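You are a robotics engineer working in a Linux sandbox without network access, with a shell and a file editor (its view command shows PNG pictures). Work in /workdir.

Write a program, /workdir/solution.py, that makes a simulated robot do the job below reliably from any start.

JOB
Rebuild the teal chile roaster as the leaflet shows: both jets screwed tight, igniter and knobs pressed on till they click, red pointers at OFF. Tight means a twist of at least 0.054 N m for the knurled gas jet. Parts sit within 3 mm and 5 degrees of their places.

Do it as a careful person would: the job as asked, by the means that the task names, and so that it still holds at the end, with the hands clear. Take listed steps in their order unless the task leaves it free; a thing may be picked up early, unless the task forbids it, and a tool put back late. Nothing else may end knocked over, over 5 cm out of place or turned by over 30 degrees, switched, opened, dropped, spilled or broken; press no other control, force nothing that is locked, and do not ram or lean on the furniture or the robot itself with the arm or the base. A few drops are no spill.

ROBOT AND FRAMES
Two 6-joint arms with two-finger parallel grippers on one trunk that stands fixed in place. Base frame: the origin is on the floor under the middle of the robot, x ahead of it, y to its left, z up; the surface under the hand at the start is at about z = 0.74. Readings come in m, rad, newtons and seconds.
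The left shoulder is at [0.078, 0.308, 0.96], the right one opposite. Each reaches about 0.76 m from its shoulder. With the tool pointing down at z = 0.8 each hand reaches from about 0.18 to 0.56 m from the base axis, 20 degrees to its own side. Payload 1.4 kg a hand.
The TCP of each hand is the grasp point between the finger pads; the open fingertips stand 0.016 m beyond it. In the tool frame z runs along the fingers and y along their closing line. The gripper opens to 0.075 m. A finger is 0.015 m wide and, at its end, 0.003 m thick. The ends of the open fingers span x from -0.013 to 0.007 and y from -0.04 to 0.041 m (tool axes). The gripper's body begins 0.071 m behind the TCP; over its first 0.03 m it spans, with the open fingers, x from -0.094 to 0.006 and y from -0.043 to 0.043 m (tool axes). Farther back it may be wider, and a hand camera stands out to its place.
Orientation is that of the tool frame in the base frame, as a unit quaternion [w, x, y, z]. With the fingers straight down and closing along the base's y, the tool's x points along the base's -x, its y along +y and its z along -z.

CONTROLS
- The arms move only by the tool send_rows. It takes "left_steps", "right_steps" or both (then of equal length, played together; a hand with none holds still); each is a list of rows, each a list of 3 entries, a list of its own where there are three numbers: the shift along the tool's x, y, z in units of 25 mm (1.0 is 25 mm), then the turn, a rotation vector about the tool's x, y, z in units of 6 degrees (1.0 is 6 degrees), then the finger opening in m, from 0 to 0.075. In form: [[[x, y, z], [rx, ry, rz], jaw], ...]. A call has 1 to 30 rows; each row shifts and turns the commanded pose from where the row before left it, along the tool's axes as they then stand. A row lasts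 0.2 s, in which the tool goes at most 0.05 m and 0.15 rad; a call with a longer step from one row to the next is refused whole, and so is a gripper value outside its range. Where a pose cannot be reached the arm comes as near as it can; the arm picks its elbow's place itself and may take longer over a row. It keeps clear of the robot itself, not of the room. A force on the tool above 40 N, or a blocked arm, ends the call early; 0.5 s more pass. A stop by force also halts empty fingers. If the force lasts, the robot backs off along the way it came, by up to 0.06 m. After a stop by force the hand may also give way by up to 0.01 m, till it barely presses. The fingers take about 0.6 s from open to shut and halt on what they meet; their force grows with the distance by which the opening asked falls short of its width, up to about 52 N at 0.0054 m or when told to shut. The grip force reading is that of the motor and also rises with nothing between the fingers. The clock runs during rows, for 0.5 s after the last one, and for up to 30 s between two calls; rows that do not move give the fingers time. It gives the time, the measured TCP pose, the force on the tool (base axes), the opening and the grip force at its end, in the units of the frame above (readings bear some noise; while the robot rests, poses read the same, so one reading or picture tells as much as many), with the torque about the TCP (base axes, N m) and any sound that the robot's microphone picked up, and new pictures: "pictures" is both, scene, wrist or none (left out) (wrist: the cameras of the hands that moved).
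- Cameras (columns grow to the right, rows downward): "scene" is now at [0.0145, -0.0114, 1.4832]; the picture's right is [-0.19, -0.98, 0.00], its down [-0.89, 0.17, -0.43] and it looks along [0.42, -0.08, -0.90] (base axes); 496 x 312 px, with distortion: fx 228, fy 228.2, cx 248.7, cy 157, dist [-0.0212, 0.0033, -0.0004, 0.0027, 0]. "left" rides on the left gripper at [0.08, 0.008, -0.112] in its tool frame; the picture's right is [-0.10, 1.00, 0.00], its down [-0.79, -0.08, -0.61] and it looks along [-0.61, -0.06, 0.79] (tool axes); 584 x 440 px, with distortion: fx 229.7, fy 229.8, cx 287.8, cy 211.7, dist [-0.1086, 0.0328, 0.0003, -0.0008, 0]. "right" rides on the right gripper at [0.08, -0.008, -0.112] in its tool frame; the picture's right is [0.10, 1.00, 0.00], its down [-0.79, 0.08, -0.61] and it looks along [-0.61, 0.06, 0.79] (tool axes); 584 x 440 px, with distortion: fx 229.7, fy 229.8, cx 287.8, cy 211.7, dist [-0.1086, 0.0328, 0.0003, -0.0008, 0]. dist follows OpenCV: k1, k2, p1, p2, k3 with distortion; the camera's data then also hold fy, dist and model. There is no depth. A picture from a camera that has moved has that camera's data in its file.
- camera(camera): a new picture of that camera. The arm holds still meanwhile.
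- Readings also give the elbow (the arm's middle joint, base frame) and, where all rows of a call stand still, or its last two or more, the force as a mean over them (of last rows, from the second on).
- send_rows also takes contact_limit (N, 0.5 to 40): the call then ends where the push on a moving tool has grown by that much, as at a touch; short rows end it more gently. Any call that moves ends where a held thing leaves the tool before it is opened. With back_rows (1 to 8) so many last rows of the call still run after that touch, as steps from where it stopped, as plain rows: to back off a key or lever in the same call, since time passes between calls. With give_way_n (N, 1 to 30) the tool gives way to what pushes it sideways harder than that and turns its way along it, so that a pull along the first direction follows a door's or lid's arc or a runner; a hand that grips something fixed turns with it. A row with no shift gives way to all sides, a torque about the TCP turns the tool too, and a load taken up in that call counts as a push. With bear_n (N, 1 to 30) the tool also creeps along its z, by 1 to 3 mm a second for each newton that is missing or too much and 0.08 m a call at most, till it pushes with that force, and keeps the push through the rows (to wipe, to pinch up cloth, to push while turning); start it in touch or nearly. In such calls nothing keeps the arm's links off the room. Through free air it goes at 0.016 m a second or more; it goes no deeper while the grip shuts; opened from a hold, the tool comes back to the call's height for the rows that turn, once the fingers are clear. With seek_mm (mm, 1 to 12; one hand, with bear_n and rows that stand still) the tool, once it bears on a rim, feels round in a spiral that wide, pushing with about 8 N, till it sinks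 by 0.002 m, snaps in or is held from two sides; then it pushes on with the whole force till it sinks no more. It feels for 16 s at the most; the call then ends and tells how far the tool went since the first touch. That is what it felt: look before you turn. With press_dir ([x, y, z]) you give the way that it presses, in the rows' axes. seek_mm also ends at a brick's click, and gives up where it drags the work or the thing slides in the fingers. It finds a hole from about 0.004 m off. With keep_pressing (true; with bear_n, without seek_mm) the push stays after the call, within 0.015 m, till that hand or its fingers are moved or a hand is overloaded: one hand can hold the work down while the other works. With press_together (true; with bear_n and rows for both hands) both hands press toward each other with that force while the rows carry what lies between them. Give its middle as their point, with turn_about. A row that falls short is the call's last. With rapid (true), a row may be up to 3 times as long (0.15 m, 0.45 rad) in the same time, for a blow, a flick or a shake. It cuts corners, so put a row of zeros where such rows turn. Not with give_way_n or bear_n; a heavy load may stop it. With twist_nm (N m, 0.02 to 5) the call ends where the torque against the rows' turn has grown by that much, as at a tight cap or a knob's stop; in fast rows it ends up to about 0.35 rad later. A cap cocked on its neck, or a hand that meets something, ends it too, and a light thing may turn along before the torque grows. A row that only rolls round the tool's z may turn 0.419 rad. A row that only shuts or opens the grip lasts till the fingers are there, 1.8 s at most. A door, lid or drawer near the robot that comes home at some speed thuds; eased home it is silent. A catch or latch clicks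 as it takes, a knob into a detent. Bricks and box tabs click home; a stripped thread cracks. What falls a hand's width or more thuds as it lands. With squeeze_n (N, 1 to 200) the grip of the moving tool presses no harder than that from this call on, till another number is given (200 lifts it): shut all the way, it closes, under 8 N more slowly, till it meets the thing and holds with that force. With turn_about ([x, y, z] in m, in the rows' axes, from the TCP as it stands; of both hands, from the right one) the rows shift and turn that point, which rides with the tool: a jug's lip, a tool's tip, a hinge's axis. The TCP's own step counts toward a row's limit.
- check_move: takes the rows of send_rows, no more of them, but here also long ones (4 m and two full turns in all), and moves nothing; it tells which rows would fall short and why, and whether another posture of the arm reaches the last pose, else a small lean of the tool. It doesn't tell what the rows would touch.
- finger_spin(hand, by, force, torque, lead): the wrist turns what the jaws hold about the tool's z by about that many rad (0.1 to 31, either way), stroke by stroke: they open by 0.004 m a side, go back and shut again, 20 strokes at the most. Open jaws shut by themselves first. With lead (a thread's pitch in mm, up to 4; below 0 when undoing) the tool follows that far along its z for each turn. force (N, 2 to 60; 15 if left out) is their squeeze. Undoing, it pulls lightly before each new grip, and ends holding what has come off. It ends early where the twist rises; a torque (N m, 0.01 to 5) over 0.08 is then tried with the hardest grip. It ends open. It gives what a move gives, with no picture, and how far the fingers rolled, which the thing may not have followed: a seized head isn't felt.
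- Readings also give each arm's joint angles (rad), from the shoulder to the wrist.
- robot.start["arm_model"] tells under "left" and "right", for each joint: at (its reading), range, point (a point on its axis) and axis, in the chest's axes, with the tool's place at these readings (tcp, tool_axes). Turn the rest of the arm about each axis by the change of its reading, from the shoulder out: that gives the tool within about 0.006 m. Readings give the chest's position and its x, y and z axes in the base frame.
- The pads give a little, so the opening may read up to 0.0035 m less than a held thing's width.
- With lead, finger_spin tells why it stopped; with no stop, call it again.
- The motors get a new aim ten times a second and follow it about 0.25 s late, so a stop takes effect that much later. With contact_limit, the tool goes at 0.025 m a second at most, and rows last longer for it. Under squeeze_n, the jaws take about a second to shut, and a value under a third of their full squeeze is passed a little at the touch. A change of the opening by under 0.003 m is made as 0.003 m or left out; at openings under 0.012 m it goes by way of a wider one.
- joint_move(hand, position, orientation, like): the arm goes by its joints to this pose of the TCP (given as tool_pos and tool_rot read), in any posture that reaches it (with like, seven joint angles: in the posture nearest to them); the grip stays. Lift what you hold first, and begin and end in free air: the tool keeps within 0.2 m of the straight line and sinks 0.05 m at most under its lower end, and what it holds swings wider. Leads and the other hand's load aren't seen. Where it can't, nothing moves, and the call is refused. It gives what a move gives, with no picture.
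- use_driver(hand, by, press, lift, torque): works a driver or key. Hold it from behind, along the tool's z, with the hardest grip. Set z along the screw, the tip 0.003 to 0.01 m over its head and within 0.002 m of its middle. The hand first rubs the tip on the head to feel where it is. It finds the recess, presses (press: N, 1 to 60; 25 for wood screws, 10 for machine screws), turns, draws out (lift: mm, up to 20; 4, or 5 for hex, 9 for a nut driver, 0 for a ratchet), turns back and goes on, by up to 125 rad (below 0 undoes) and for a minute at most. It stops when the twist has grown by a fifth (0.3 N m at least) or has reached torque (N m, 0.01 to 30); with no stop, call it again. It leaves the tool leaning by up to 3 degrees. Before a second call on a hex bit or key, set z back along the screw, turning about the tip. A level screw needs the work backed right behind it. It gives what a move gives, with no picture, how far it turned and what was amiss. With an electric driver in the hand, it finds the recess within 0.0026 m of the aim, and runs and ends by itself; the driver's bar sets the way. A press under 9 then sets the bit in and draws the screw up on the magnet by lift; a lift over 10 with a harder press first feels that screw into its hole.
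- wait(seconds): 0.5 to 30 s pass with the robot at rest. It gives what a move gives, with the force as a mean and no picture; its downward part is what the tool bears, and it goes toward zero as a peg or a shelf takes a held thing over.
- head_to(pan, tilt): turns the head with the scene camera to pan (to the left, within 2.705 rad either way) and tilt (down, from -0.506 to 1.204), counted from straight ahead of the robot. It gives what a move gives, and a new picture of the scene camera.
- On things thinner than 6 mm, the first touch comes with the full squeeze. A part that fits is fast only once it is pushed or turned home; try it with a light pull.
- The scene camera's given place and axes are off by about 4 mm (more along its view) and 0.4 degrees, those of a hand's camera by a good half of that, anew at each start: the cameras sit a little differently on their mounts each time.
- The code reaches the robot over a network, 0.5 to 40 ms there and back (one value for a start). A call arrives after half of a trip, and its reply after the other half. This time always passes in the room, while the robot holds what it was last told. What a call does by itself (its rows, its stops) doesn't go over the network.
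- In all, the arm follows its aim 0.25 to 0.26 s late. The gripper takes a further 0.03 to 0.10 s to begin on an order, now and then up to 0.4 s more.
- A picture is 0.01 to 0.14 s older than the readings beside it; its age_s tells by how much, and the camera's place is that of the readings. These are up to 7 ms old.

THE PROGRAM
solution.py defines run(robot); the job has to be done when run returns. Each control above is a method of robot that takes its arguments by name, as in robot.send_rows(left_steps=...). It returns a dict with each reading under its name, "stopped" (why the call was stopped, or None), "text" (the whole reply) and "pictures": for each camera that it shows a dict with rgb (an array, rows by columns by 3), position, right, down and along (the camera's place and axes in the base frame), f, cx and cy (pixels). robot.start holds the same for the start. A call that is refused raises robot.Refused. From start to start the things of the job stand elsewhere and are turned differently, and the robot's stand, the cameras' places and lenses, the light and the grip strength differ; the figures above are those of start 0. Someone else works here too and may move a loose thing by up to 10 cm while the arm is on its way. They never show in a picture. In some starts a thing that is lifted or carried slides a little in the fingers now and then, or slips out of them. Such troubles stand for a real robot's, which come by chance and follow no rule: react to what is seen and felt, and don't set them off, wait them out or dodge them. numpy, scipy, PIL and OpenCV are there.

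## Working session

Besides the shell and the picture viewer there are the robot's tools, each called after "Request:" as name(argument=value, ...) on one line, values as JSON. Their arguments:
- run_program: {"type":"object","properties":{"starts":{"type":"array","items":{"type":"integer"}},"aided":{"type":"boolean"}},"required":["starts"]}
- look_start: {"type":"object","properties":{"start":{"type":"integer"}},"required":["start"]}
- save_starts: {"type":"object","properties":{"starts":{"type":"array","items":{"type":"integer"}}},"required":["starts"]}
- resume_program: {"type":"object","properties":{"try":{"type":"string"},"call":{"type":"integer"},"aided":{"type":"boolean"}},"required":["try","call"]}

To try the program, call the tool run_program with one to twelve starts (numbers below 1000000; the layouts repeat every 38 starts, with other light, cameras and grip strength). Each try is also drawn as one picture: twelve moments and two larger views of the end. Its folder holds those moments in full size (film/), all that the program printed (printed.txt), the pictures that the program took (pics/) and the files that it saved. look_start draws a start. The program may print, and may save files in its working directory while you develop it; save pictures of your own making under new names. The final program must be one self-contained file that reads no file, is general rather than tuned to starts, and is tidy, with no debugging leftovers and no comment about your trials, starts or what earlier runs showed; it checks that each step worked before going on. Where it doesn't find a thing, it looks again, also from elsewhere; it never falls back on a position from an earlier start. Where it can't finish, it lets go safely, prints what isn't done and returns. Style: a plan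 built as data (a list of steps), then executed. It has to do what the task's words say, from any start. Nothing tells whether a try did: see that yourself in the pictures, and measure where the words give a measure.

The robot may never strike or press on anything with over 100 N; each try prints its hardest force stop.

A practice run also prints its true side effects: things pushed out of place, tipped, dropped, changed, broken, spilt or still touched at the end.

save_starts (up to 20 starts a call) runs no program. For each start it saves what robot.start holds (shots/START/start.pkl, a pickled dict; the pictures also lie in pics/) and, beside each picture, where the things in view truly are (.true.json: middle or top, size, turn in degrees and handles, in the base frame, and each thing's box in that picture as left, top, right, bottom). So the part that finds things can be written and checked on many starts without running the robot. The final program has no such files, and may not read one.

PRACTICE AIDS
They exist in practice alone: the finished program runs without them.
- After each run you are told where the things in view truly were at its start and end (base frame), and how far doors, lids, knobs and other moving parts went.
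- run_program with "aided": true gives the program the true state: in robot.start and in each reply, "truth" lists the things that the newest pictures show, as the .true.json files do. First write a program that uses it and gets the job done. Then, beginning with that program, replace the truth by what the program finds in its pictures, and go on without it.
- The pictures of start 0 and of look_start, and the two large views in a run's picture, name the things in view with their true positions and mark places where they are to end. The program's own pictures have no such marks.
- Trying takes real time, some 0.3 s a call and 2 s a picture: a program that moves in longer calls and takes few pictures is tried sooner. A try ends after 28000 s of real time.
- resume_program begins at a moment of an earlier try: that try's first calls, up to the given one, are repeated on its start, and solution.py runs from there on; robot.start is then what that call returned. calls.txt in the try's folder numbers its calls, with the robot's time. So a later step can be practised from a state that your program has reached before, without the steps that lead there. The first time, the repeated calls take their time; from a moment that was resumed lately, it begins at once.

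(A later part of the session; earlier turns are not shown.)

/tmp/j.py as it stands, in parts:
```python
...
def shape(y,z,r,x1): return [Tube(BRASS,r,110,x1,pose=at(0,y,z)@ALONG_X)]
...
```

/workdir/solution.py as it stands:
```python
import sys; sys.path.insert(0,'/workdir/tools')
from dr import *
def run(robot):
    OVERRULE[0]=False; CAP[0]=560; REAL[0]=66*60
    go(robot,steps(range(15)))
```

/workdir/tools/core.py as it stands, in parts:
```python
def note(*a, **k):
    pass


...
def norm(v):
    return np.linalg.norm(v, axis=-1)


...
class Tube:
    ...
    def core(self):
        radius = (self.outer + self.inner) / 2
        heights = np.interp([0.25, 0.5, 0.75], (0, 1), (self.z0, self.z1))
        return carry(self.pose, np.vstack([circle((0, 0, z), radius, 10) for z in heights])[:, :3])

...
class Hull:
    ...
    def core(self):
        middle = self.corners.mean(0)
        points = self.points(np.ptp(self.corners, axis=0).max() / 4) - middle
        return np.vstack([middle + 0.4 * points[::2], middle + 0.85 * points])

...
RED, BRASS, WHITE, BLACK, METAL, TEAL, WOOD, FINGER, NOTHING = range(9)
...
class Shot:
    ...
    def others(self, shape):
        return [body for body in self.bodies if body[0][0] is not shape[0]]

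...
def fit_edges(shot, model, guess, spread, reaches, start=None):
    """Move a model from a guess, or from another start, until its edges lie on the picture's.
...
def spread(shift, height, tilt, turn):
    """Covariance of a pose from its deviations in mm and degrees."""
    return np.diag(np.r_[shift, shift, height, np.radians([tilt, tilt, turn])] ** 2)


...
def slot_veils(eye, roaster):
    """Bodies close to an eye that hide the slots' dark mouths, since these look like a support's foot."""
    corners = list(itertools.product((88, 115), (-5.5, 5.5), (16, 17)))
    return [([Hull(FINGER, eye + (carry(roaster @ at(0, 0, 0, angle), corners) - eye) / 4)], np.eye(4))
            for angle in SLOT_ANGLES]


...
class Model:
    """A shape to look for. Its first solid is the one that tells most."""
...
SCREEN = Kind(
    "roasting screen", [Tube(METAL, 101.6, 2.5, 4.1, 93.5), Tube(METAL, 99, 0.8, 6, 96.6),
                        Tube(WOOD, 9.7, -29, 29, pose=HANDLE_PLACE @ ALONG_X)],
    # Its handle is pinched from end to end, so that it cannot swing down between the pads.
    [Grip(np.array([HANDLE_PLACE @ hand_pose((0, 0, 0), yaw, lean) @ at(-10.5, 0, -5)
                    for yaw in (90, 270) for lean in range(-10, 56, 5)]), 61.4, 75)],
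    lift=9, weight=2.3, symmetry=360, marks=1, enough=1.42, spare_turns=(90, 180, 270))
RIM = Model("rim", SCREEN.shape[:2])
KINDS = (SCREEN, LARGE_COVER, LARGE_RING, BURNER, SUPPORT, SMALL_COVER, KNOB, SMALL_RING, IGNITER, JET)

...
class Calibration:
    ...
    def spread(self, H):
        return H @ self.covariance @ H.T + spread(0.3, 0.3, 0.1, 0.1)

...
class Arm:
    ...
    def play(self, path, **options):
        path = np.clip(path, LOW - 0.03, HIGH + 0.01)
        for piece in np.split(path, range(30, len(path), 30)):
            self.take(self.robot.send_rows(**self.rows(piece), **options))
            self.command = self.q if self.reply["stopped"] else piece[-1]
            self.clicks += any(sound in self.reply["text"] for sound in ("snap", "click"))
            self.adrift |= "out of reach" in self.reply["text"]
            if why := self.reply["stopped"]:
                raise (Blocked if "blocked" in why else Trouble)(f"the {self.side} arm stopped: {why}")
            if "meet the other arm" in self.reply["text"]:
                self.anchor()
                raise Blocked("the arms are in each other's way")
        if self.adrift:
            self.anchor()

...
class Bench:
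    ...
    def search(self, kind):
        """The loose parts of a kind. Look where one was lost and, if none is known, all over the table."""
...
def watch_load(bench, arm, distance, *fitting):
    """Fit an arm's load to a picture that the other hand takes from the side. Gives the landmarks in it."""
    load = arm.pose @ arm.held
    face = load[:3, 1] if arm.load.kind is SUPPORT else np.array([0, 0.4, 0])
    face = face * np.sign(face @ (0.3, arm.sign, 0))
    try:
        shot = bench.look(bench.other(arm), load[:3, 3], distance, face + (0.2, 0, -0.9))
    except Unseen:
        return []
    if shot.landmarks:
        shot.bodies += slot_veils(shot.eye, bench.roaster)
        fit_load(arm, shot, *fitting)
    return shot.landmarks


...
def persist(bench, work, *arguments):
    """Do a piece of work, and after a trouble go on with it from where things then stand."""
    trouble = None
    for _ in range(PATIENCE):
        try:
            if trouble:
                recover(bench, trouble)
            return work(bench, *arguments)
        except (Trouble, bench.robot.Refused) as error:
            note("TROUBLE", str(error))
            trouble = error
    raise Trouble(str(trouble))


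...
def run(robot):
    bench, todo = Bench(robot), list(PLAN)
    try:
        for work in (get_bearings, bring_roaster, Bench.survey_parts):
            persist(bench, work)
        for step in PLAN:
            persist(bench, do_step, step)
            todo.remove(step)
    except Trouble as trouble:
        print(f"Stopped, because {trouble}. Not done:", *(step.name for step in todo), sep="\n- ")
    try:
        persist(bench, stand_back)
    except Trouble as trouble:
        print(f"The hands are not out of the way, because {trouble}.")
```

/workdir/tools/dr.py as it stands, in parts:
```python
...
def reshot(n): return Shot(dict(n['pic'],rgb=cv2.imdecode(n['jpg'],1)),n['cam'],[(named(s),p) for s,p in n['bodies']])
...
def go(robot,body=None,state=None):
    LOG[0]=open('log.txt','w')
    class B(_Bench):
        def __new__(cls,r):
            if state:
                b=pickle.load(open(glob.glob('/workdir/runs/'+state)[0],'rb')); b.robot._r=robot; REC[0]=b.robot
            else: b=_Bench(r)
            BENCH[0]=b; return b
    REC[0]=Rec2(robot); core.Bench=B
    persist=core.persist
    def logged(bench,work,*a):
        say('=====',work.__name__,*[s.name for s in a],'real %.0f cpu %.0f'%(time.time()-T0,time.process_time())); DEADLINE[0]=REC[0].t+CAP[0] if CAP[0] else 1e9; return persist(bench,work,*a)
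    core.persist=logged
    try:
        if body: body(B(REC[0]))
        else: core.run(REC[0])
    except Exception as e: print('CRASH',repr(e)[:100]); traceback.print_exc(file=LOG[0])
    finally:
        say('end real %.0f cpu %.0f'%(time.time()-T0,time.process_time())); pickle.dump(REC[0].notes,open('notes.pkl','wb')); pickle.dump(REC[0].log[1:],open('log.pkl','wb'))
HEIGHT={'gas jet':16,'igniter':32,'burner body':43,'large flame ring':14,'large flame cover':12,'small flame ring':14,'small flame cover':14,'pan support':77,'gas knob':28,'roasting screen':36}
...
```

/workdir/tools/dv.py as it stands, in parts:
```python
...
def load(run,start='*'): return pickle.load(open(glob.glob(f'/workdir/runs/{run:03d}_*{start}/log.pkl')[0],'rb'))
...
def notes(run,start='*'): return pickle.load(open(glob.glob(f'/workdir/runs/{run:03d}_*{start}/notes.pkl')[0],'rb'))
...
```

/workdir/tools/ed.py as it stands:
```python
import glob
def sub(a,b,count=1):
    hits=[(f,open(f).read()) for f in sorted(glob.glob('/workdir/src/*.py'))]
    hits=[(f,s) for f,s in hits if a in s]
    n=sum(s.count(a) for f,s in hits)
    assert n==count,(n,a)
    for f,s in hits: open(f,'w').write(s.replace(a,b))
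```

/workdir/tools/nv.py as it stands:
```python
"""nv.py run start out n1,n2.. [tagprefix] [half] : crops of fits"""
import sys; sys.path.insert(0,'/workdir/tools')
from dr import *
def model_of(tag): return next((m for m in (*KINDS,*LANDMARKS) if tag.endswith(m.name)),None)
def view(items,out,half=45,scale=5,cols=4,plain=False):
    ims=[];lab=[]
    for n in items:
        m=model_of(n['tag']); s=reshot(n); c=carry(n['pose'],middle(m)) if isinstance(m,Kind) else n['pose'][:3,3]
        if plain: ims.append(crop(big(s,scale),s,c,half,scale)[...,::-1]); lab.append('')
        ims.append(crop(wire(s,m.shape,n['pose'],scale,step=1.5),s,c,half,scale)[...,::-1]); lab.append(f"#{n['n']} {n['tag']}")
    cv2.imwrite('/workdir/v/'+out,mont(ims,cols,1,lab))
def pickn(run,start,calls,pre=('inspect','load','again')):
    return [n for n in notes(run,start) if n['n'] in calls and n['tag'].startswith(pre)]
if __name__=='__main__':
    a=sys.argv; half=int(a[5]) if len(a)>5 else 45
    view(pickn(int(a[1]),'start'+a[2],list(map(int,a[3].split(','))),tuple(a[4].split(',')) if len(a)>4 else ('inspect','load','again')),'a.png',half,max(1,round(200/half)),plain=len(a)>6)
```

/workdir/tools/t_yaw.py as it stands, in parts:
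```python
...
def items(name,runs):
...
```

```bash
cd /workdir/tools; cat > /tmp/e1.py <<'E'
from ed import sub
sub("""RIM = Model("rim", SCREEN.shape[:2])
""","""RIM = Model("rim", [Tube(METAL, 102.4, 2.5, 4.1, 94.3), Tube(METAL, 99.8, 0.8, 6, 97.4)])    # as seen from the side
""")
sub("""        shot.bodies += slot_veils(shot.eye, bench.roaster)
""","""        shot.bodies = shot.others(arm.load.kind.shape) + slot_veils(shot.eye, bench.roaster)
""")
sub("""            note("TROUBLE", str(error))
            trouble = error
""","""            note("TROUBLE", str(error))
            print(f"Trouble: {error}.")
            trouble = error
""")
sub("""            todo.remove(step)
""","""            todo.remove(step)
            print(f"Done: {step.name}.")
""")
sub("""            if why := self.reply["stopped"]:
                raise (Blocked if "blocked" in why else Trouble)(f"the {self.side} arm stopped: {why}")
""","""            if why := self.reply["stopped"]:
                raise (Blocked if "blocked" in why else Trouble)(why.split(";")[0])
""")
E
export PYTHONPATH=$PYTHONPATH:/workdir/tools; python /tmp/e1.py; cat > build.py <<'E'
import glob,sys,re,ast
files=sorted(glob.glob('/workdir/src/*.py'))
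src=''.join(open(f).read() for f in files)
open('/workdir/tools/core.py','w').write(src)
if 'final' in sys.argv:
    out=''.join(open(f).read() for f in files if '05_dev' not in f); lines=out.split('\n'); drop=set()
    for node in ast.walk(ast.parse(out)):
        if isinstance(node,ast.Expr) and isinstance(node.value,ast.Call) and getattr(node.value.func,'id','')=='note':
            drop|=set(range(node.lineno-1,node.end_lineno))
    out='\n'.join(l for k,l in enumerate(lines) if k not in drop).rstrip()+'\n'
    assert 'note(' not in out; compile(out,'s','exec'); open('/workdir/solution.py','w').write(out); src=out
print(src.count('\n'),'lines')
E
python build.py final; cat > /tmp/lint.py <<'E'
import ast,re,builtins,symtable
s=open('/workdir/solution.py').read(); T=ast.parse(s)
loads=[n.id for n in ast.walk(T) if isinstance(n,ast.Name) and isinstance(n.ctx,ast.Load)]+[n.attr for n in ast.walk(T) if isinstance(n,ast.Attribute) and isinstance(n.ctx,ast.Load)]
top=symtable.symtable(s,'s','exec'); G={x.get_name() for x in top.get_symbols() if x.is_assigned() or x.is_imported() or x.is_namespace()}
print('unused globals',sorted(G-set(loads)))
def walk(t):
    for x in t.get_symbols():
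        if x.is_global() and x.is_referenced() and x.get_name() not in G and not hasattr(builtins,x.get_name()): print('UNDEFINED',t.get_name(),x.get_name())
    for c in t.get_children(): walk(c)
walk(top)
for f in ast.walk(T):
    if isinstance(f,ast.FunctionDef):
        L={n.id for n in ast.walk(f) if isinstance(n,ast.Name) and isinstance(n.ctx,ast.Load)}
        S={n.id for n in ast.walk(f) if isinstance(n,ast.Name) and isinstance(n.ctx,ast.Store)}|{a.arg for a in f.args.args}
        if u:=S-L-{'_','self','cls'}: print('unused',f.name,u)
        if f.name not in loads and not f.name.startswith('__'): print('uncalled',f.name)
A={n.attr for n in ast.walk(T) if isinstance(n,ast.Attribute) and isinstance(n.ctx,ast.Store)}
print('unread attrs',A-set(loads))
print('long',[(k+1,len(l)) for k,l in enumerate(s.split('\n')) if len(l)>120])
print(re.findall(r'.*(?:start \d|trial|debug|TODO|truth|layout|pickle|open\().*',s))
E
python /tmp/lint.py; cat > /tmp/t3.py <<'E'
from nv import *
import core,re; core.note=lambda *a:None
R={}
for f in sorted(glob.glob('/workdir/runs/057_start*/notes.pkl'))[int(sys.argv[1])::2]:
    txt=open(f.replace('notes.pkl','log.txt')).read()
    for n in pickle.load(open(f,'rb')):
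        if n['tag'] not in('inspect small flame cover','load small flame cover','inspect large flame cover','load large flame cover','inspect pan support','inspect burner body'): continue
        m=re.search(r'#%d t\d+ %s .*? s(\d\.\d+) n(\d+)'%(n['n'],n['tag']),txt); s=reshot(n)
        F=fit_edges(s,model_of(n['tag']),n['pose'],spread(3,3,4,5),(5,3,2,2))
        R.setdefault(n['tag'],[]).append((float(m[1]),int(m[2]),F.score,F.count,norm((F.pose-n['pose'])[:3,3])))
for k,v in R.items(): v=np.array(v); print(k,len(v),v.mean(0).round(2).tolist(),'min',v.min(0).round(2).tolist(),'max move',v[:,4].max().round(1))
E
python /tmp/t3.py 0 & python /tmp/t3.py 1; wait; sed -n 1,40p ../solution.py
```

```text
2627 lines
unused globals ['run']
uncalled run
unused edges {'eye'}
unread attrs set()
long []
[]
inspect burner body 12 [0.8, 187.0, 0.82, 187.25, 0.76] min [0.69, 181.0, 0.73, 181.0, 0.01] max move 1.8
load large flame cover 6 [0.7, 289.83, 0.72, 293.5, 0.59] min [0.59, 269.0, 0.63, 278.0, 0.03] max move 1.3
inspect large flame cover 12 [0.79, 286.08, 0.8, 285.17, 0.59] min [0.66, 260.0, 0.67, 258.0, 0.03] max move 2.8
load small flame cover 6 [0.84, 58.33, 0.84, 58.83, 1.17] min [0.63, 53.0, 0.64, 55.0, 0.25] max move 2.8
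inspect small flame cover 12 [0.76, 46.08, 0.76, 45.75, 0.41] min [0.59, 42.0, 0.6, 41.0, 0.03] max move 0.9
inspect pan support 54 [0.84, 71.96, 0.84, 71.54, 0.6] min [0.39, 58.0, 0.4, 54.0, 0.1] max move 2.1
inspect burner body 12 [0.72, 187.17, 0.75, 188.33, 1.09] min [0.59, 182.0, 0.61, 184.0, 0.02] max move 3.2
load large flame cover 7 [0.7, 284.0, 0.71, 285.0, 0.59] min [0.57, 259.0, 0.58, 261.0, 0.05] max move 1.4
inspect large flame cover 16 [0.79, 286.75, 0.8, 286.38, 0.45] min [0.69, 262.0, 0.68, 262.0, 0.03] max move 1.1
load small flame cover 6 [0.91, 61.0, 0.93, 61.5, 1.18] min [0.74, 53.0, 0.73, 53.0, 0.27] max move 1.8
inspect small flame cover 16 [0.68, 43.06, 0.71, 42.31, 0.66] min [0.36, 34.0, 0.53, 30.0, 0.09] max move 3.0
inspect pan support 54 [0.82, 76.94, 0.84, 75.26, 0.7] min [0.53, 58.0, 0.53, 59.0, 0.08] max move 2.1
import itertools
from contextlib import suppress
from dataclasses import dataclass
from functools import cache, cached_property

import cv2
import numpy as np
from scipy.linalg import block_diag
from scipy.spatial import ConvexHull
from scipy.spatial.transform import Rotation


class Trouble(Exception):
    """A step did not work out."""


class Unseen(Trouble):
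    """A thing is out of view."""


class Blocked(Trouble):
    """An arm does not get where it is sent."""


# ---------------------------------------------------------------- geometry
# Lengths are in mm, poses are 4 x 4 matrices, and a twist is a shift and a
# rotation vector in base axes, taken about the pose's own origin.

def frame(p=(0, 0, 0), w=(0, 0, 0)):
    T = np.eye(4)
    T[:3, :3] = cv2.Rodrigues(np.array(w, float))[0]
    T[:3, 3] = p
    return T


def at(x, y, z, yaw=0.0):
    return frame((x, y, z), (0, 0, np.radians(yaw)))


def inv(T):
```

```bash
cd /workdir; ls src; sed -n 38,200p src/10_geometry.py; cat src/20_arm.py src/51_hand.py src/60_calibration.py; sed -n 1,133p src/30_solids.py; head -c 400 src/10_geometry.py
```

```text
05_dev.py
10_geometry.py
20_arm.py
30_solids.py
40_vision.py
50_roaster.py
51_hand.py
52_models.py
54_parts.py
60_calibration.py
70_arm.py
80_bench.py
82_route.py
84_skills.py
90_plan.py
95_run.py


def inv(T):
    return np.linalg.inv(T)


def carry(T, points):
    """Points as one pose, or each of many, carries them."""
    if T.ndim > 2:
        return points @ T[..., :3, :3].swapaxes(-1, -2) + T[..., None, :3, 3]
    return np.asarray(points, float) @ T[:3, :3].T + T[:3, 3]


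def twist(A, B):
    """The twist that takes pose B to pose A."""
    turn = Rotation.from_matrix(A[:3, :3] @ B[:3, :3].T).as_rotvec()
    return np.r_[A[:3, 3] - B[:3, 3], turn]


def nudge(T, d):
    out = frame(w=d[3:]) @ T
    out[..., :3, 3] = T[..., :3, 3] + d[:3]
    return out


def moved(poses, point, shifts, turns):
    """Many poses, each shifted and turned about a point that it carries."""
    motions, pivots = np.tile(np.eye(4), (len(turns), 1, 1)), (poses @ np.r_[point, 1])[..., :3]
    motions[:, :3, :3] = Rotation.from_rotvec(turns).as_matrix()
    motions[:, :3, 3] = pivots + shifts - (motions[:, :3, :3] @ pivots[..., None])[..., 0]
    return motions @ poses


def raised(T, height):
    return at(0, 0, height) @ T


def yaw_of(T):
    return np.degrees(np.arctan2(T[1, 0] - T[0, 1], T[0, 0] + T[1, 1]))


def tilt_of(T):
    return np.degrees(np.arccos(np.clip(abs(T[..., 2, 2]), 0, 1)))


def wrap(angle, period=360.0):
    return (angle + period / 2) % period - period / 2


def norm(v):
    return np.linalg.norm(v, axis=-1)


def hand_pose(p, yaw=0.0, lean=0.0):
    """Fingers down at p, turned by yaw, their tips leaning ahead."""
    return at(*p, yaw) @ frame(w=(0, -np.radians(lean), 0)) @ np.diag([-1.0, 1, -1, 1])


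# -------------------------------------------------------------- kinematics

SHOULDER = {"left": np.array([60.0, 300, 960]), "right": np.array([60.0, -300, 960])}
LINKS = (0.0, 20.0, 264.0, 252.2, 73.9, 0.0)    # along x, before each joint
AXES = np.eye(3)[[2, 1, 1, 1, 2, 0]]
FLANGE = frame((166.4, 0, -44), (0, np.pi / 2, 0))
LOW = np.array([-2.0, -3.0, 0.25, -1.29, -1.5, -2.05])
HIGH = np.array([2.0, 0.45, 2.7, 1.77, 1.5, 2.05])
STIFFNESS = np.array([80e3, 80e3, 80e3, 10e3, 10e3, 10e3])    # N mm / rad


def forward(side, q):
    """Tool pose and Jacobian at the joint angles q."""
    T = frame(SHOULDER[side])
    points, axes = [], []
    for link, axis, angle in zip(LINKS, AXES, q):
        T = T @ frame((link, 0, 0), axis * angle)
        points.append(T[:3, 3])
        axes.append(T[:3, :3] @ axis)
    T = T @ FLANGE
    return T, np.vstack([np.cross(axes, T[:3, 3] - points).T, np.transpose(axes)])


def inverse(side, T, least_bend=0.0):
    """Joint angles for one pose or many.

    A pose that would stretch the elbow beyond least_bend is drawn in toward
    the shoulder at the same height."""
    x, z = T[..., :3, 0], T[..., :3, 2]
    w = T[..., :3, 3] - FLANGE[0, 3] * z + FLANGE[2, 3] * x - SHOULDER[side]
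    swing = np.arctan2(w[..., 1], w[..., 0])
    out = np.stack([np.cos(swing), np.sin(swing), 0 * swing], -1)
    down = np.arctan2(-z[..., 2], (z * out).sum(-1))
    aside = np.arcsin(np.clip(np.cross(out, z)[..., 2], -1, 1))
    k = np.sin(down)[..., None] * out + np.cos(down)[..., None] * [0, 0, 1]
    roll = np.arctan2((x * np.cross(k, z)).sum(-1), -(x * k).sum(-1))
    a, b = LINKS[2:4]
    r = norm(w[..., :2]) - LINKS[1] - LINKS[4] * np.cos(down)
    h = w[..., 2] + LINKS[4] * np.sin(down)
    r = np.minimum(r, np.sqrt(np.maximum(a * a + b * b + 2 * a * b * np.cos(least_bend) - h * h, 1)))
    bend = np.arccos(np.clip((r * r + h * h - a * a - b * b) / (2 * a * b), -1, 1))
    lift = -np.arctan2(h, r) - np.arctan2(b * np.sin(bend), a + b * np.cos(bend))
    return np.stack([swing, lift, bend, down - lift - bend, aside, roll], -1)


def skeleton(side, T):
    """Points along the middle of an arm, from its elbow to its gripper, for one pose or many."""
    q = inverse(side, T)
    swing, slopes = q[..., :1], np.cumsum(q[..., 1:4], -1)
    out, drop = (np.cumsum(LINKS[2:5] * share(slopes), -1) for share in (np.cos, np.sin))
    joints = np.stack([(LINKS[1] + out) * np.cos(swing), (LINKS[1] + out) * np.sin(swing), -drop], -1)
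    joints = np.concatenate([SHOULDER[side] + joints, carry(T, np.array([(-35, 0, -55)]))], -2)
    return np.concatenate(np.linspace(joints[..., :-1, :], joints[..., 1:, :], 5), -2)


# ------------------------------------------------------------- the gripper

FINGER_FACES = ([(6.5, 16), (-3, 15.5), (-12, 7), (-18, 0), (-34, -20), (6.5, -20)],    # x, z
                [(6.5, -20), (-34, -20), (-60, -40), (-100, -57), (-100, -66), (7, -66)])
HAND_BODY = [box(FINGER, (-100, 7), (-45, 45), (-101, -66)),
             box(FINGER, (-76, -12), (-32, 32), (-200, -101))]
CAMERA_BODY = [box(FINGER, (62, 93), (-26, 26), (-138, -100))]
HAND_CORNERS = np.array([(x, sign * y, z) for sign in (1, -1) for x, y, z in (
    (5, 22, 16), (-12, 25, 7), (-34, 31, -20), (6, 31, -20), (-60, 36, -40), (-100, 45, -57),
    (7, 45, -66), (-100, 45, -101), (93, 26, -100), (93, 26, -138))])
PADS = at(1.5, 0, 12.5)    # where the fingertips hold small things


def finger_part(face, opening):
    corners = np.array([(x, opening / 2 + y, z) for x, z in face
                        for y in (0, np.interp(-z, (-16, 20, 66), (2.5, 11, 24)))])
    return [Hull(FINGER, corners * (1, sign, 1)) for sign in (1, -1)]


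@cache
def hand_shape(opening):
    """The gripper in the tool frame, without its camera."""
    return [solid for face in FINGER_FACES for solid in finger_part(face, opening)] + HAND_BODY


@cache
def hand_points(opening):
    """Points on the two fingertips, and on the rest of the hand."""
    shape = hand_shape(opening)
    return points_on(shape[:2], 5), np.vstack([points_on(shape[2:4], 8), points_on(shape[4:] + CAMERA_BODY, 16)])


def drawn_back(T, height):
    """A hand's pose, or each of many, raised in the plane of its finger pads."""
    way = (0, 0, 1) - T[..., 2:3, 1] * T[..., :3, 1]
    out = T.copy()
    out[..., :3, 3] += height * way / np.maximum(way[..., 2:], 0.3)
    return out


def gaze_of(T):
    """How far from straight down a hand's camera looks at its fingertips, for one pose or many."""
    return np.degrees(np.arccos(np.clip(T[..., 2, :3] @ (0.54, 0, -0.84), -1, 1)))


def pivoted(held, angle, axis=(0, 1, 0)):
    """The pose of a part in the tool frame, after it has turned between the pads."""
    return PADS @ frame(w=np.radians(angle) * np.array(axis)) @ inv(PADS) @ held


def pinch(point, yaw, lean=0.0):
    """The hand pose whose fingertips straddle an upright line and just reach down to a point."""
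    rise = 3.5 * np.cos(np.radians(lean)) + 5 * abs(np.sin(np.radians(lean)))
    return hand_pose(np.add(point, (0, 0, rise)), yaw, lean) @ inv(PADS)


class Fingers:
    """The outline of both fingers as their own camera sees it."""

    RIM = np.array([(-34, 0, -25), (-25.1, 0, -12), (-17.8, 0, 0), (-11.6, 0, 7), (-7.2, 0, 12),
                    (-2.9, 0, 15), (4.2, 0.9, 16), (6.2, 2.2, 16), (5, 3.7, 14), (5, 4.8, 8),
                    (5, 6.2, 0), (5, 8.6, -12), (5, 12.2, -20), (5, 16.3, -30), (5, 20.6, -40)])

    swell = 0.001

    def __init__(self, opening):
        rims = [(self.RIM + (0, opening / 2, 0)) * (1, sign, 1) for sign in (1, -1)]
        self.edges = np.vstack([segment(a, b, 2.5) for rim in rims for a, b in zip(rim, rim[1:])])

    def measure(self, shot, pose, reach):
        edges = carry_edges(pose, self.edges)
        pixels, normals = edge_normals(shot, edges)
        profile = edge_profiles(shot, np.exp(-shot.bands[..., BLACK] / 2), pixels, normals, reach)
        response = 2 * abs(profile[:, 5:-1] - profile[:, 1:-5]) / profile.mean(1, keepdims=True)
        return edges[:, :3], pixels, normals, *best_peaks(response, reach)


# ------------------------------------------------------------- calibration

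LANDMARKS = (ROASTER, BOARD, STAND)


class Calibration:
    """A Kalman filter over the errors of both arms' readings and the landmarks' places.

    An arm's errors are joint offsets, a shift of its base, a shift and a turn of
    its tool, and a local rest that fades as the arm moves on."""

    LOCAL = np.r_[0.9, 0.9, 0.9, np.radians([0.4, 0.4, 0.2])]
    ARM = np.r_[np.radians([0.5, 0.5, 0.7, 3.5, 2.2, 2.8]), 4, 4, 5, 2, 2, 4, [0.007] * 3, LOCAL]
    STATES = dict(zip(("left", "right", *LANDMARKS), np.split(np.arange(51), (21, 42, 45, 48))))

    def __init__(self):
        self.state, self.covariance, self.last_q = np.zeros(51), np.zeros((51, 51)), {}
        for side in SHOULDER:
            # In the usual working posture, the base's shift makes up for the offsets.
            factors = np.eye(21)
            factors[6:9, :6] = -forward(side, np.array([0, -0.9, 1.2, 1.27, 0, 0]))[1][:3]
            factors *= self.ARM
            self.covariance[np.ix_(*[self.STATES[side]] * 2)] = factors @ factors.T

    def place(self, landmark):
        x, y, yaw = self.state[self.STATES[landmark]]
        return at(x, y, landmark.level, np.degrees(yaw))

    def put(self, landmark, pose, shift, turn):
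        """Start again from this pose of a landmark, good to so many mm and degrees."""
        states = self.STATES[landmark]
        self.state[states] = *pose[:2, 3], np.radians(yaw_of(pose))
        self.covariance[states, :] = self.covariance[:, states] = 0
        self.doubt(landmark, shift, turn)

    def doubt(self, landmark, shift, turn):
        states = self.STATES[landmark]
        self.covariance[states, states] += np.array([shift, shift, np.radians(turn)]) ** 2

    def errors(self, side):
        offsets, shift, tool, local = np.split(self.state[self.STATES[side]], (6, 9, 15))
        return offsets, frame(tool[:3], tool[3:]), local + np.r_[shift, 0, 0, 0]

    def pose(self, side, q):
        """Where the hand truly is at these readings of the joints."""
        offsets, tool, rest = self.errors(side)
        return nudge(forward(side, q + offsets)[0] @ tool, rest)

    def angles(self, side, poses, least_bend):
        offsets, tool, rest = self.errors(side)
        return inverse(side, nudge(poses, -rest) @ inv(tool), least_bend) - offsets

    def moved_to(self, side, q):
        """Let the local error fade. A nearly straight arm's readings count for little."""
        keep = np.exp(-norm(q - self.last_q.get(side, q + 9)) / 0.5)
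        local = self.STATES[side][-6:]
        self.state[local] *= keep
        self.covariance[local, :] *= keep
        self.covariance[:, local] *= keep
        size = self.LOCAL * (1 + np.array([8, 8, 8, 2, 2, 2]) * ramp(q[2], 0.85, 0.25) ** 2)
        self.covariance[local, local] += (1 - keep ** 2) * size ** 2
        self.last_q[side] = q

    def sensitivity(self, side, q, point, landmark=None):
        """How the twist by which a thing at this point seems off depends on the state."""
        T, J = forward(side, q + self.errors(side)[0])
        lever = np.eye(6)
        lever[:3, 3:] = np.cross(np.eye(3), point - T[:3, 3]).T
        H = np.zeros((6, 51))
        H[:, self.STATES[side]] = -lever @ np.hstack(
            [J, np.eye(6, 3), np.kron(np.eye(2), T[:3, :3]), np.eye(6)])
        if landmark:
            H[[0, 1, 5], self.STATES[landmark]] = 1
        return H

    def spread(self, H):
        return H @ self.covariance @ H.T + spread(0.3, 0.3, 0.1, 0.1)

    def update(self, H, seen, information):
        """Take in the twist by which a landmark seemed off its expected pose."""
        noise = inv(information + 1e-3 * inv(self.spread(H))) + spread(0.1, 0.1, 0.03, 0.03)
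        gain = self.covariance @ H.T @ inv(H @ self.covariance @ H.T + noise)
        self.state += gain @ seen
        self.covariance -= gain @ H @ self.covariance
        self.covariance = (self.covariance + self.covariance.T) / 2


# ------------------------------------------------------------------ solids
# A shape is a list of tubes and convex hulls, and a body is a shape and its pose.
# Each solid gives its edges as rows of (point, tangent), points on its surface
# and in its core, its footprint, and the distance at which rays enter it.

def segment(a, b, step):
    a, b = np.array(a, float), np.array(b, float)
    count = max(1, round(norm(b - a) / step))
    share = (np.arange(count)[:, None] + 0.5) / count
    return np.hstack([a + share * (b - a), np.tile((b - a) / norm(b - a), (count, 1))])


def circle(centre, radius, step):
    count = max(8, round(2 * np.pi * radius / step))
    a = (np.arange(count) + 0.5) * 2 * np.pi / count
    c, s, zero = np.cos(a), np.sin(a), 0 * a
    return np.hstack([centre + radius * np.c_[c, s, zero], np.c_[-s, c, zero]])


def outline(corners, step):
    return np.vstack([segment(a, b, step) for a, b in zip(corners, np.roll(corners, -1, 0))])


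def carry_edges(T, edges):
    return np.hstack([carry(T, edges[:, :3]), edges[:, 3:6] @ T[:3, :3].T, edges[:, 6:]])


def shadow(points):
    return points[ConvexHull(points[:, :2]).vertices]


class Tube:
    def __init__(self, colour, outer, z0, z1, inner=0.0, pose=np.eye(4)):
        self.colour, self.outer, self.inner = colour, outer, inner
        self.z0, self.z1, self.pose, self.back = z0, z1, pose, inv(pose)

    def rims(self, step):
        return [circle((0, 0, z), r, step) for r in (self.outer, self.inner) if r
                for z in (self.z0, self.z1)]

    def points(self, step):
        return carry(self.pose, np.vstack(self.rims(step))[:, :3])

    def core(self):
        radius = (self.outer + self.inner) / 2
        heights = np.interp([0.25, 0.5, 0.75], (0, 1), (self.z0, self.z1))
        return carry(self.pose, np.vstack([circle((0, 0, z), radius, 10) for z in heights])[:, :3])

    def footprint(self, pose):
        """The outline from above, and that of the hole if there is one."""
        rims = [carry(pose @ self.pose, rim[:, :3]) for rim in self.rims(3)]
        return [shadow(np.vstack(rims[:2]))] + rims[3:]

    def edges(self, eye, step):
        eye = carry(self.back, eye)
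        edges = self.rims(step)
        if norm(eye[:2]) > self.outer:
            half = np.arccos(self.outer / norm(eye[:2]))
            for a in np.arctan2(eye[1], eye[0]) + np.array([half, -half]):
                x, y = self.outer * np.cos(a), self.outer * np.sin(a)
                edges.append(segment((x, y, self.z0), (x, y, self.z1), step))
        return carry_edges(self.pose, np.vstack(edges))

    def entry(self, eye, rays):
        o, d = carry(self.back, eye), rays @ self.back[:3, :3].T + 1e-9
        a, b = (d[:, :2] ** 2).sum(1), d[:, :2] @ o[:2]

        def within(radius):
            half = np.sqrt(np.maximum(b * b - a * (o[:2] @ o[:2] - radius ** 2), 0))
            return (-b - half) / a, (-b + half) / a

        t0, t1 = (self.z0 - o[2]) / d[:, 2], (self.z1 - o[2]) / d[:, 2]
        enter, leave = within(self.outer)
        enter = np.maximum(enter, np.minimum(t0, t1))
        leave = np.minimum(leave, np.maximum(t0, t1))
        bore_in, bore_out = within(self.inner)
        enter = np.where((enter > bore_in) & (enter < bore_out), bore_out, enter)
        return np.where((enter < leave) & (enter > 0), enter, np.inf)


class Hull:
    def __init__(self, colour, corners):
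        self.colour = colour
        hull = ConvexHull(corners)
        self.planes = np.unique(hull.equations.round(6), axis=0)
        self.creases = [hull.points[np.delete(face, k)]
                        for i, face in enumerate(hull.simplices)
                        for k, j in enumerate(hull.neighbors[i])
                        if i < j and hull.equations[i, :3] @ hull.equations[j, :3] < 0.999]
        self.corners = hull.points[hull.vertices]

    def points(self, step):
        lines = [segment(a, b, step)[:, :3] for a, b in itertools.combinations(self.corners, 2)
                 if (self.planes @ np.r_[(a + b) / 2, 1]).max() > -0.01]
        points = np.vstack([self.corners, *lines])
        _, kept = np.unique((points / step).round(), axis=0, return_index=True)
        return np.vstack([self.corners, points[kept]])

    def core(self):
        middle = self.corners.mean(0)
        points = self.points(np.ptp(self.corners, axis=0).max() / 4) - middle
        return np.vstack([middle + 0.4 * points[::2], middle + 0.85 * points])

    def footprint(self, pose):
        return [shadow(carry(pose, self.corners))]

    def edges(self, eye, step):
        return np.vstack([segment(a, b, step) for a, b in self.creases])

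    def entry(self, eye, rays):
        rate = rays @ self.planes[:, :3].T + 1e-12
        t = -(self.planes[:, :3] @ eye + self.planes[:, 3]) / rate
        enter = np.where(rate < 0, t, -np.inf).max(1)
        leave = np.where(rate > 0, t, np.inf).min(1)
        return np.where((enter < leave) & (enter > 0), enter, np.inf)


def box(colour, xs, ys, zs, pose=np.eye(4)):
    return Hull(colour, carry(pose, list(itertools.product(xs, ys, zs))))


def cone(colour, *rims):
    """A solid between circles around the z axis, each given by its radius and height."""
    return Hull(colour, np.vstack([circle((0, 0, z), r, r / 2)[:, :3] for r, z in rims]))


ALONG_X = frame(w=(0, np.pi / 2, 0))    # the pose of a tube that lies along x


def points_on(shape, step):
    return np.vstack([solid.points(step) for solid in shape])


import itertools
from contextlib import suppress
from dataclasses import dataclass
from functools import cache, cached_property

import cv2
import numpy as np
from scipy.linalg import block_diag
from scipy.spatial import ConvexHull
from scipy.spatial.transform import Rotation


class Trouble(Exception):
    """A step did not work out."""


class Unseen(Trouble):
    """A thing is out of view."""
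```

```bash
cd /workdir && head -30 src/10_geometry.py && cat src/95_run.py && cat tools/ed.py && cat tools/build.py
```

```text
import itertools
from contextlib import suppress
from dataclasses import dataclass
from functools import cache, cached_property

import cv2
import numpy as np
from scipy.linalg import block_diag
from scipy.spatial import ConvexHull
from scipy.spatial.transform import Rotation


class Trouble(Exception):
    """A step did not work out."""


class Unseen(Trouble):
    """A thing is out of view."""


class Blocked(Trouble):
    """An arm does not get where it is sent."""


# ---------------------------------------------------------------- geometry
# Lengths are in mm, poses are 4 x 4 matrices, and a twist is a shift and a
# rotation vector in base axes, taken about the pose's own origin.

def frame(p=(0, 0, 0), w=(0, 0, 0)):
    T = np.eye(4)


# ---------------------------------------------------------- doing the plan

PATIENCE = 14    # troubles that one piece of work may meet


def get_bearings(bench):
    bench.find_landmarks()
    for arm in bench.arms:
        bench.place_lens(arm)
        bench.survey_roaster(arm)


def do_step(bench, step):
    """Move a part until it sits on its seat, and fasten it there."""
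    for _ in range(12):
        if step in bench.fitted:
            return step.fasten and step.fasten(bench, step)
        (deliver if bench.carrier else fetch)(bench, step)
    raise Trouble(f"the {step.kind.name} does not get nearer to its seat")


def recover(bench, trouble):
    """After a trouble: stop pushing, see what the hands still hold, and lift them clear."""
    for arm in bench.arms:
        arm.bias = np.zeros(6)
        if arm.pose[2, 3] > 930 and not arm.load:
            continue
        arm.relax()
        if arm.load and not arm.hold.fits(arm.width):
            bench.lose(arm.load.kind, arm.pose @ arm.held)
            arm.load = None
        arm.weight = arm.load.kind.weight if arm.load else 0.0
        if not arm.load and arm.jaw == 0:
            arm.grip(arm.width + 12)
        arm.line((raised if arm.load else drawn_back)(arm.pose, 30))
        if arm.load and arm.load.kind is SUPPORT:
            with suppress(Trouble):
                measure_load(bench, arm)
    if isinstance(trouble, Unseen):
        arm = bench.carrier or bench.nearer_arm(bench.roaster[:3, 3])
        try:
            bench.survey_roaster(arm)
        except Unseen:
            bench.survey_roaster(bench.other(arm))


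def persist(bench, work, *arguments):
    """Do a piece of work, and after a trouble go on with it from where things then stand."""
    trouble = None
    for _ in range(PATIENCE):
        try:
            if trouble:
                recover(bench, trouble)
            return work(bench, *arguments)
        except (Trouble, bench.robot.Refused) as error:
            note("TROUBLE", str(error))
            print(f"Trouble: {error}.")
            trouble = error
    raise Trouble(str(trouble))


def stand_back(bench):
    """Put back what a hand still holds, and take both hands out of the way."""
    if bench.carrier:
        put_back(bench)
    for arm in bench.arms:
        bench.park(arm)


def run(robot):
    bench, todo = Bench(robot), list(PLAN)
    try:
        for work in (get_bearings, bring_roaster, Bench.survey_parts):
            persist(bench, work)
        for step in PLAN:
            persist(bench, do_step, step)
            todo.remove(step)
            print(f"Done: {step.name}.")
    except Trouble as trouble:
        print(f"Stopped, because {trouble}. Not done:", *(step.name for step in todo), sep="\n- ")
    try:
        persist(bench, stand_back)
    except Trouble as trouble:
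        print(f"The hands are not out of the way, because {trouble}.")
import glob
def sub(a,b,count=1):
    hits=[(f,open(f).read()) for f in sorted(glob.glob('/workdir/src/*.py'))]
    hits=[(f,s) for f,s in hits if a in s]
    n=sum(s.count(a) for f,s in hits)
    assert n==count,(n,a)
    for f,s in hits: open(f,'w').write(s.replace(a,b))
import glob,sys,re,ast
files=sorted(glob.glob('/workdir/src/*.py'))
src=''.join(open(f).read() for f in files)
open('/workdir/tools/core.py','w').write(src)
if 'final' in sys.argv:
    out=''.join(open(f).read() for f in files if '05_dev' not in f); lines=out.split('\n'); drop=set()
    for node in ast.walk(ast.parse(out)):
        if isinstance(node,ast.Expr) and isinstance(node.value,ast.Call) and getattr(node.value.func,'id','')=='note':
            drop|=set(range(node.lineno-1,node.end_lineno))
    out='\n'.join(l for k,l in enumerate(lines) if k not in drop).rstrip()+'\n'
    assert 'note(' not in out; compile(out,'s','exec'); open('/workdir/solution.py','w').write(out); src=out
print(src.count('\n'),'lines')
```

```bash
cd /workdir && cat src/90_plan.py
```

```text
# ---------------------------------------------------------------- the plan

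@dataclass(eq=False)
class Step:
    name: str
    kind: Kind
    seat: np.ndarray
    fasten: object = None


def slot(angle):
    return at(0, 0, 0, angle) @ at(101.65, 0, 1, 180)


PLAN = [
    Step("screw in the left gas jet", JET, at(*STUDS[0], 3), screw),
    Step("screw in the right gas jet", JET, at(*STUDS[1], 3), screw),
    Step("press in the igniter", IGNITER, at(*SOCKET, 2), press),
    Step("set the burner body over the jets", BURNER, at(0, 0, 0)),
    Step("set on the large flame ring", LARGE_RING, at(0, 0, 24)),
    Step("set on the large flame cover", LARGE_COVER, at(0, 0, 32)),
    Step("set on the small flame ring", SMALL_RING, at(0, 0, 36)),
    Step("set on the small flame cover", SMALL_COVER, at(0, 0, 44)),
    Step("put in the back left pan support", SUPPORT, slot(45)),
    Step("put in the back right pan support", SUPPORT, slot(315)),
    Step("put in the front left pan support", SUPPORT, slot(135)),
    Step("put in the front right pan support", SUPPORT, slot(225)),
    Step("press on the left knob", KNOB, at(*STEMS[0], 3), press),
    Step("press on the right knob", KNOB, at(*STEMS[1], 3), press),
    Step("lay the screen on the supports", SCREEN, at(0, 0, 70.5, -90)),
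]
```

```bash
cd /workdir && cat > /tmp/e1.py <<'EOF'
from ed import sub
sub('''import itertools
from contextlib import suppress''','''"""Rebuild the chile roaster as its leaflet shows.

The arms' readings are too coarse for the job, so it is done by sight: models
of the roaster, its parts and the fingers are fitted to the cameras' pictures,
and each part is steered onto its seat while part and roaster are both in view.
PLAN, near the end, lists the steps; run carries them out and checks each one.
"""
import itertools
from contextlib import suppress''')
sub('except (Trouble, bench.robot.Refused) as error:\n            note("TROUBLE"','except (Trouble, bench.robot.Refused, ValueError) as error:\n            note("TROUBLE"')
EOF
PYTHONPATH=$PYTHONPATH:/workdir/tools python /tmp/e1.py && python tools/build.py final && python /tmp/lint.py; cp -r src src_058; python -c "
import importlib.util,sys
s=importlib.util.spec_from_file_location('s','/workdir/solution.py');m=importlib.util.module_from_spec(s);sys.modules['s']=m;s.loader.exec_module(m);print('ok',len(m.PLAN))"; grep -n "open(\|truth\|pickle\|imwrite\|note" solution.py | head
```

```text
2634 lines
unused globals ['run']
uncalled run
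unused edges {'eye'}
unread attrs set()
long []
[]
ok 15
```

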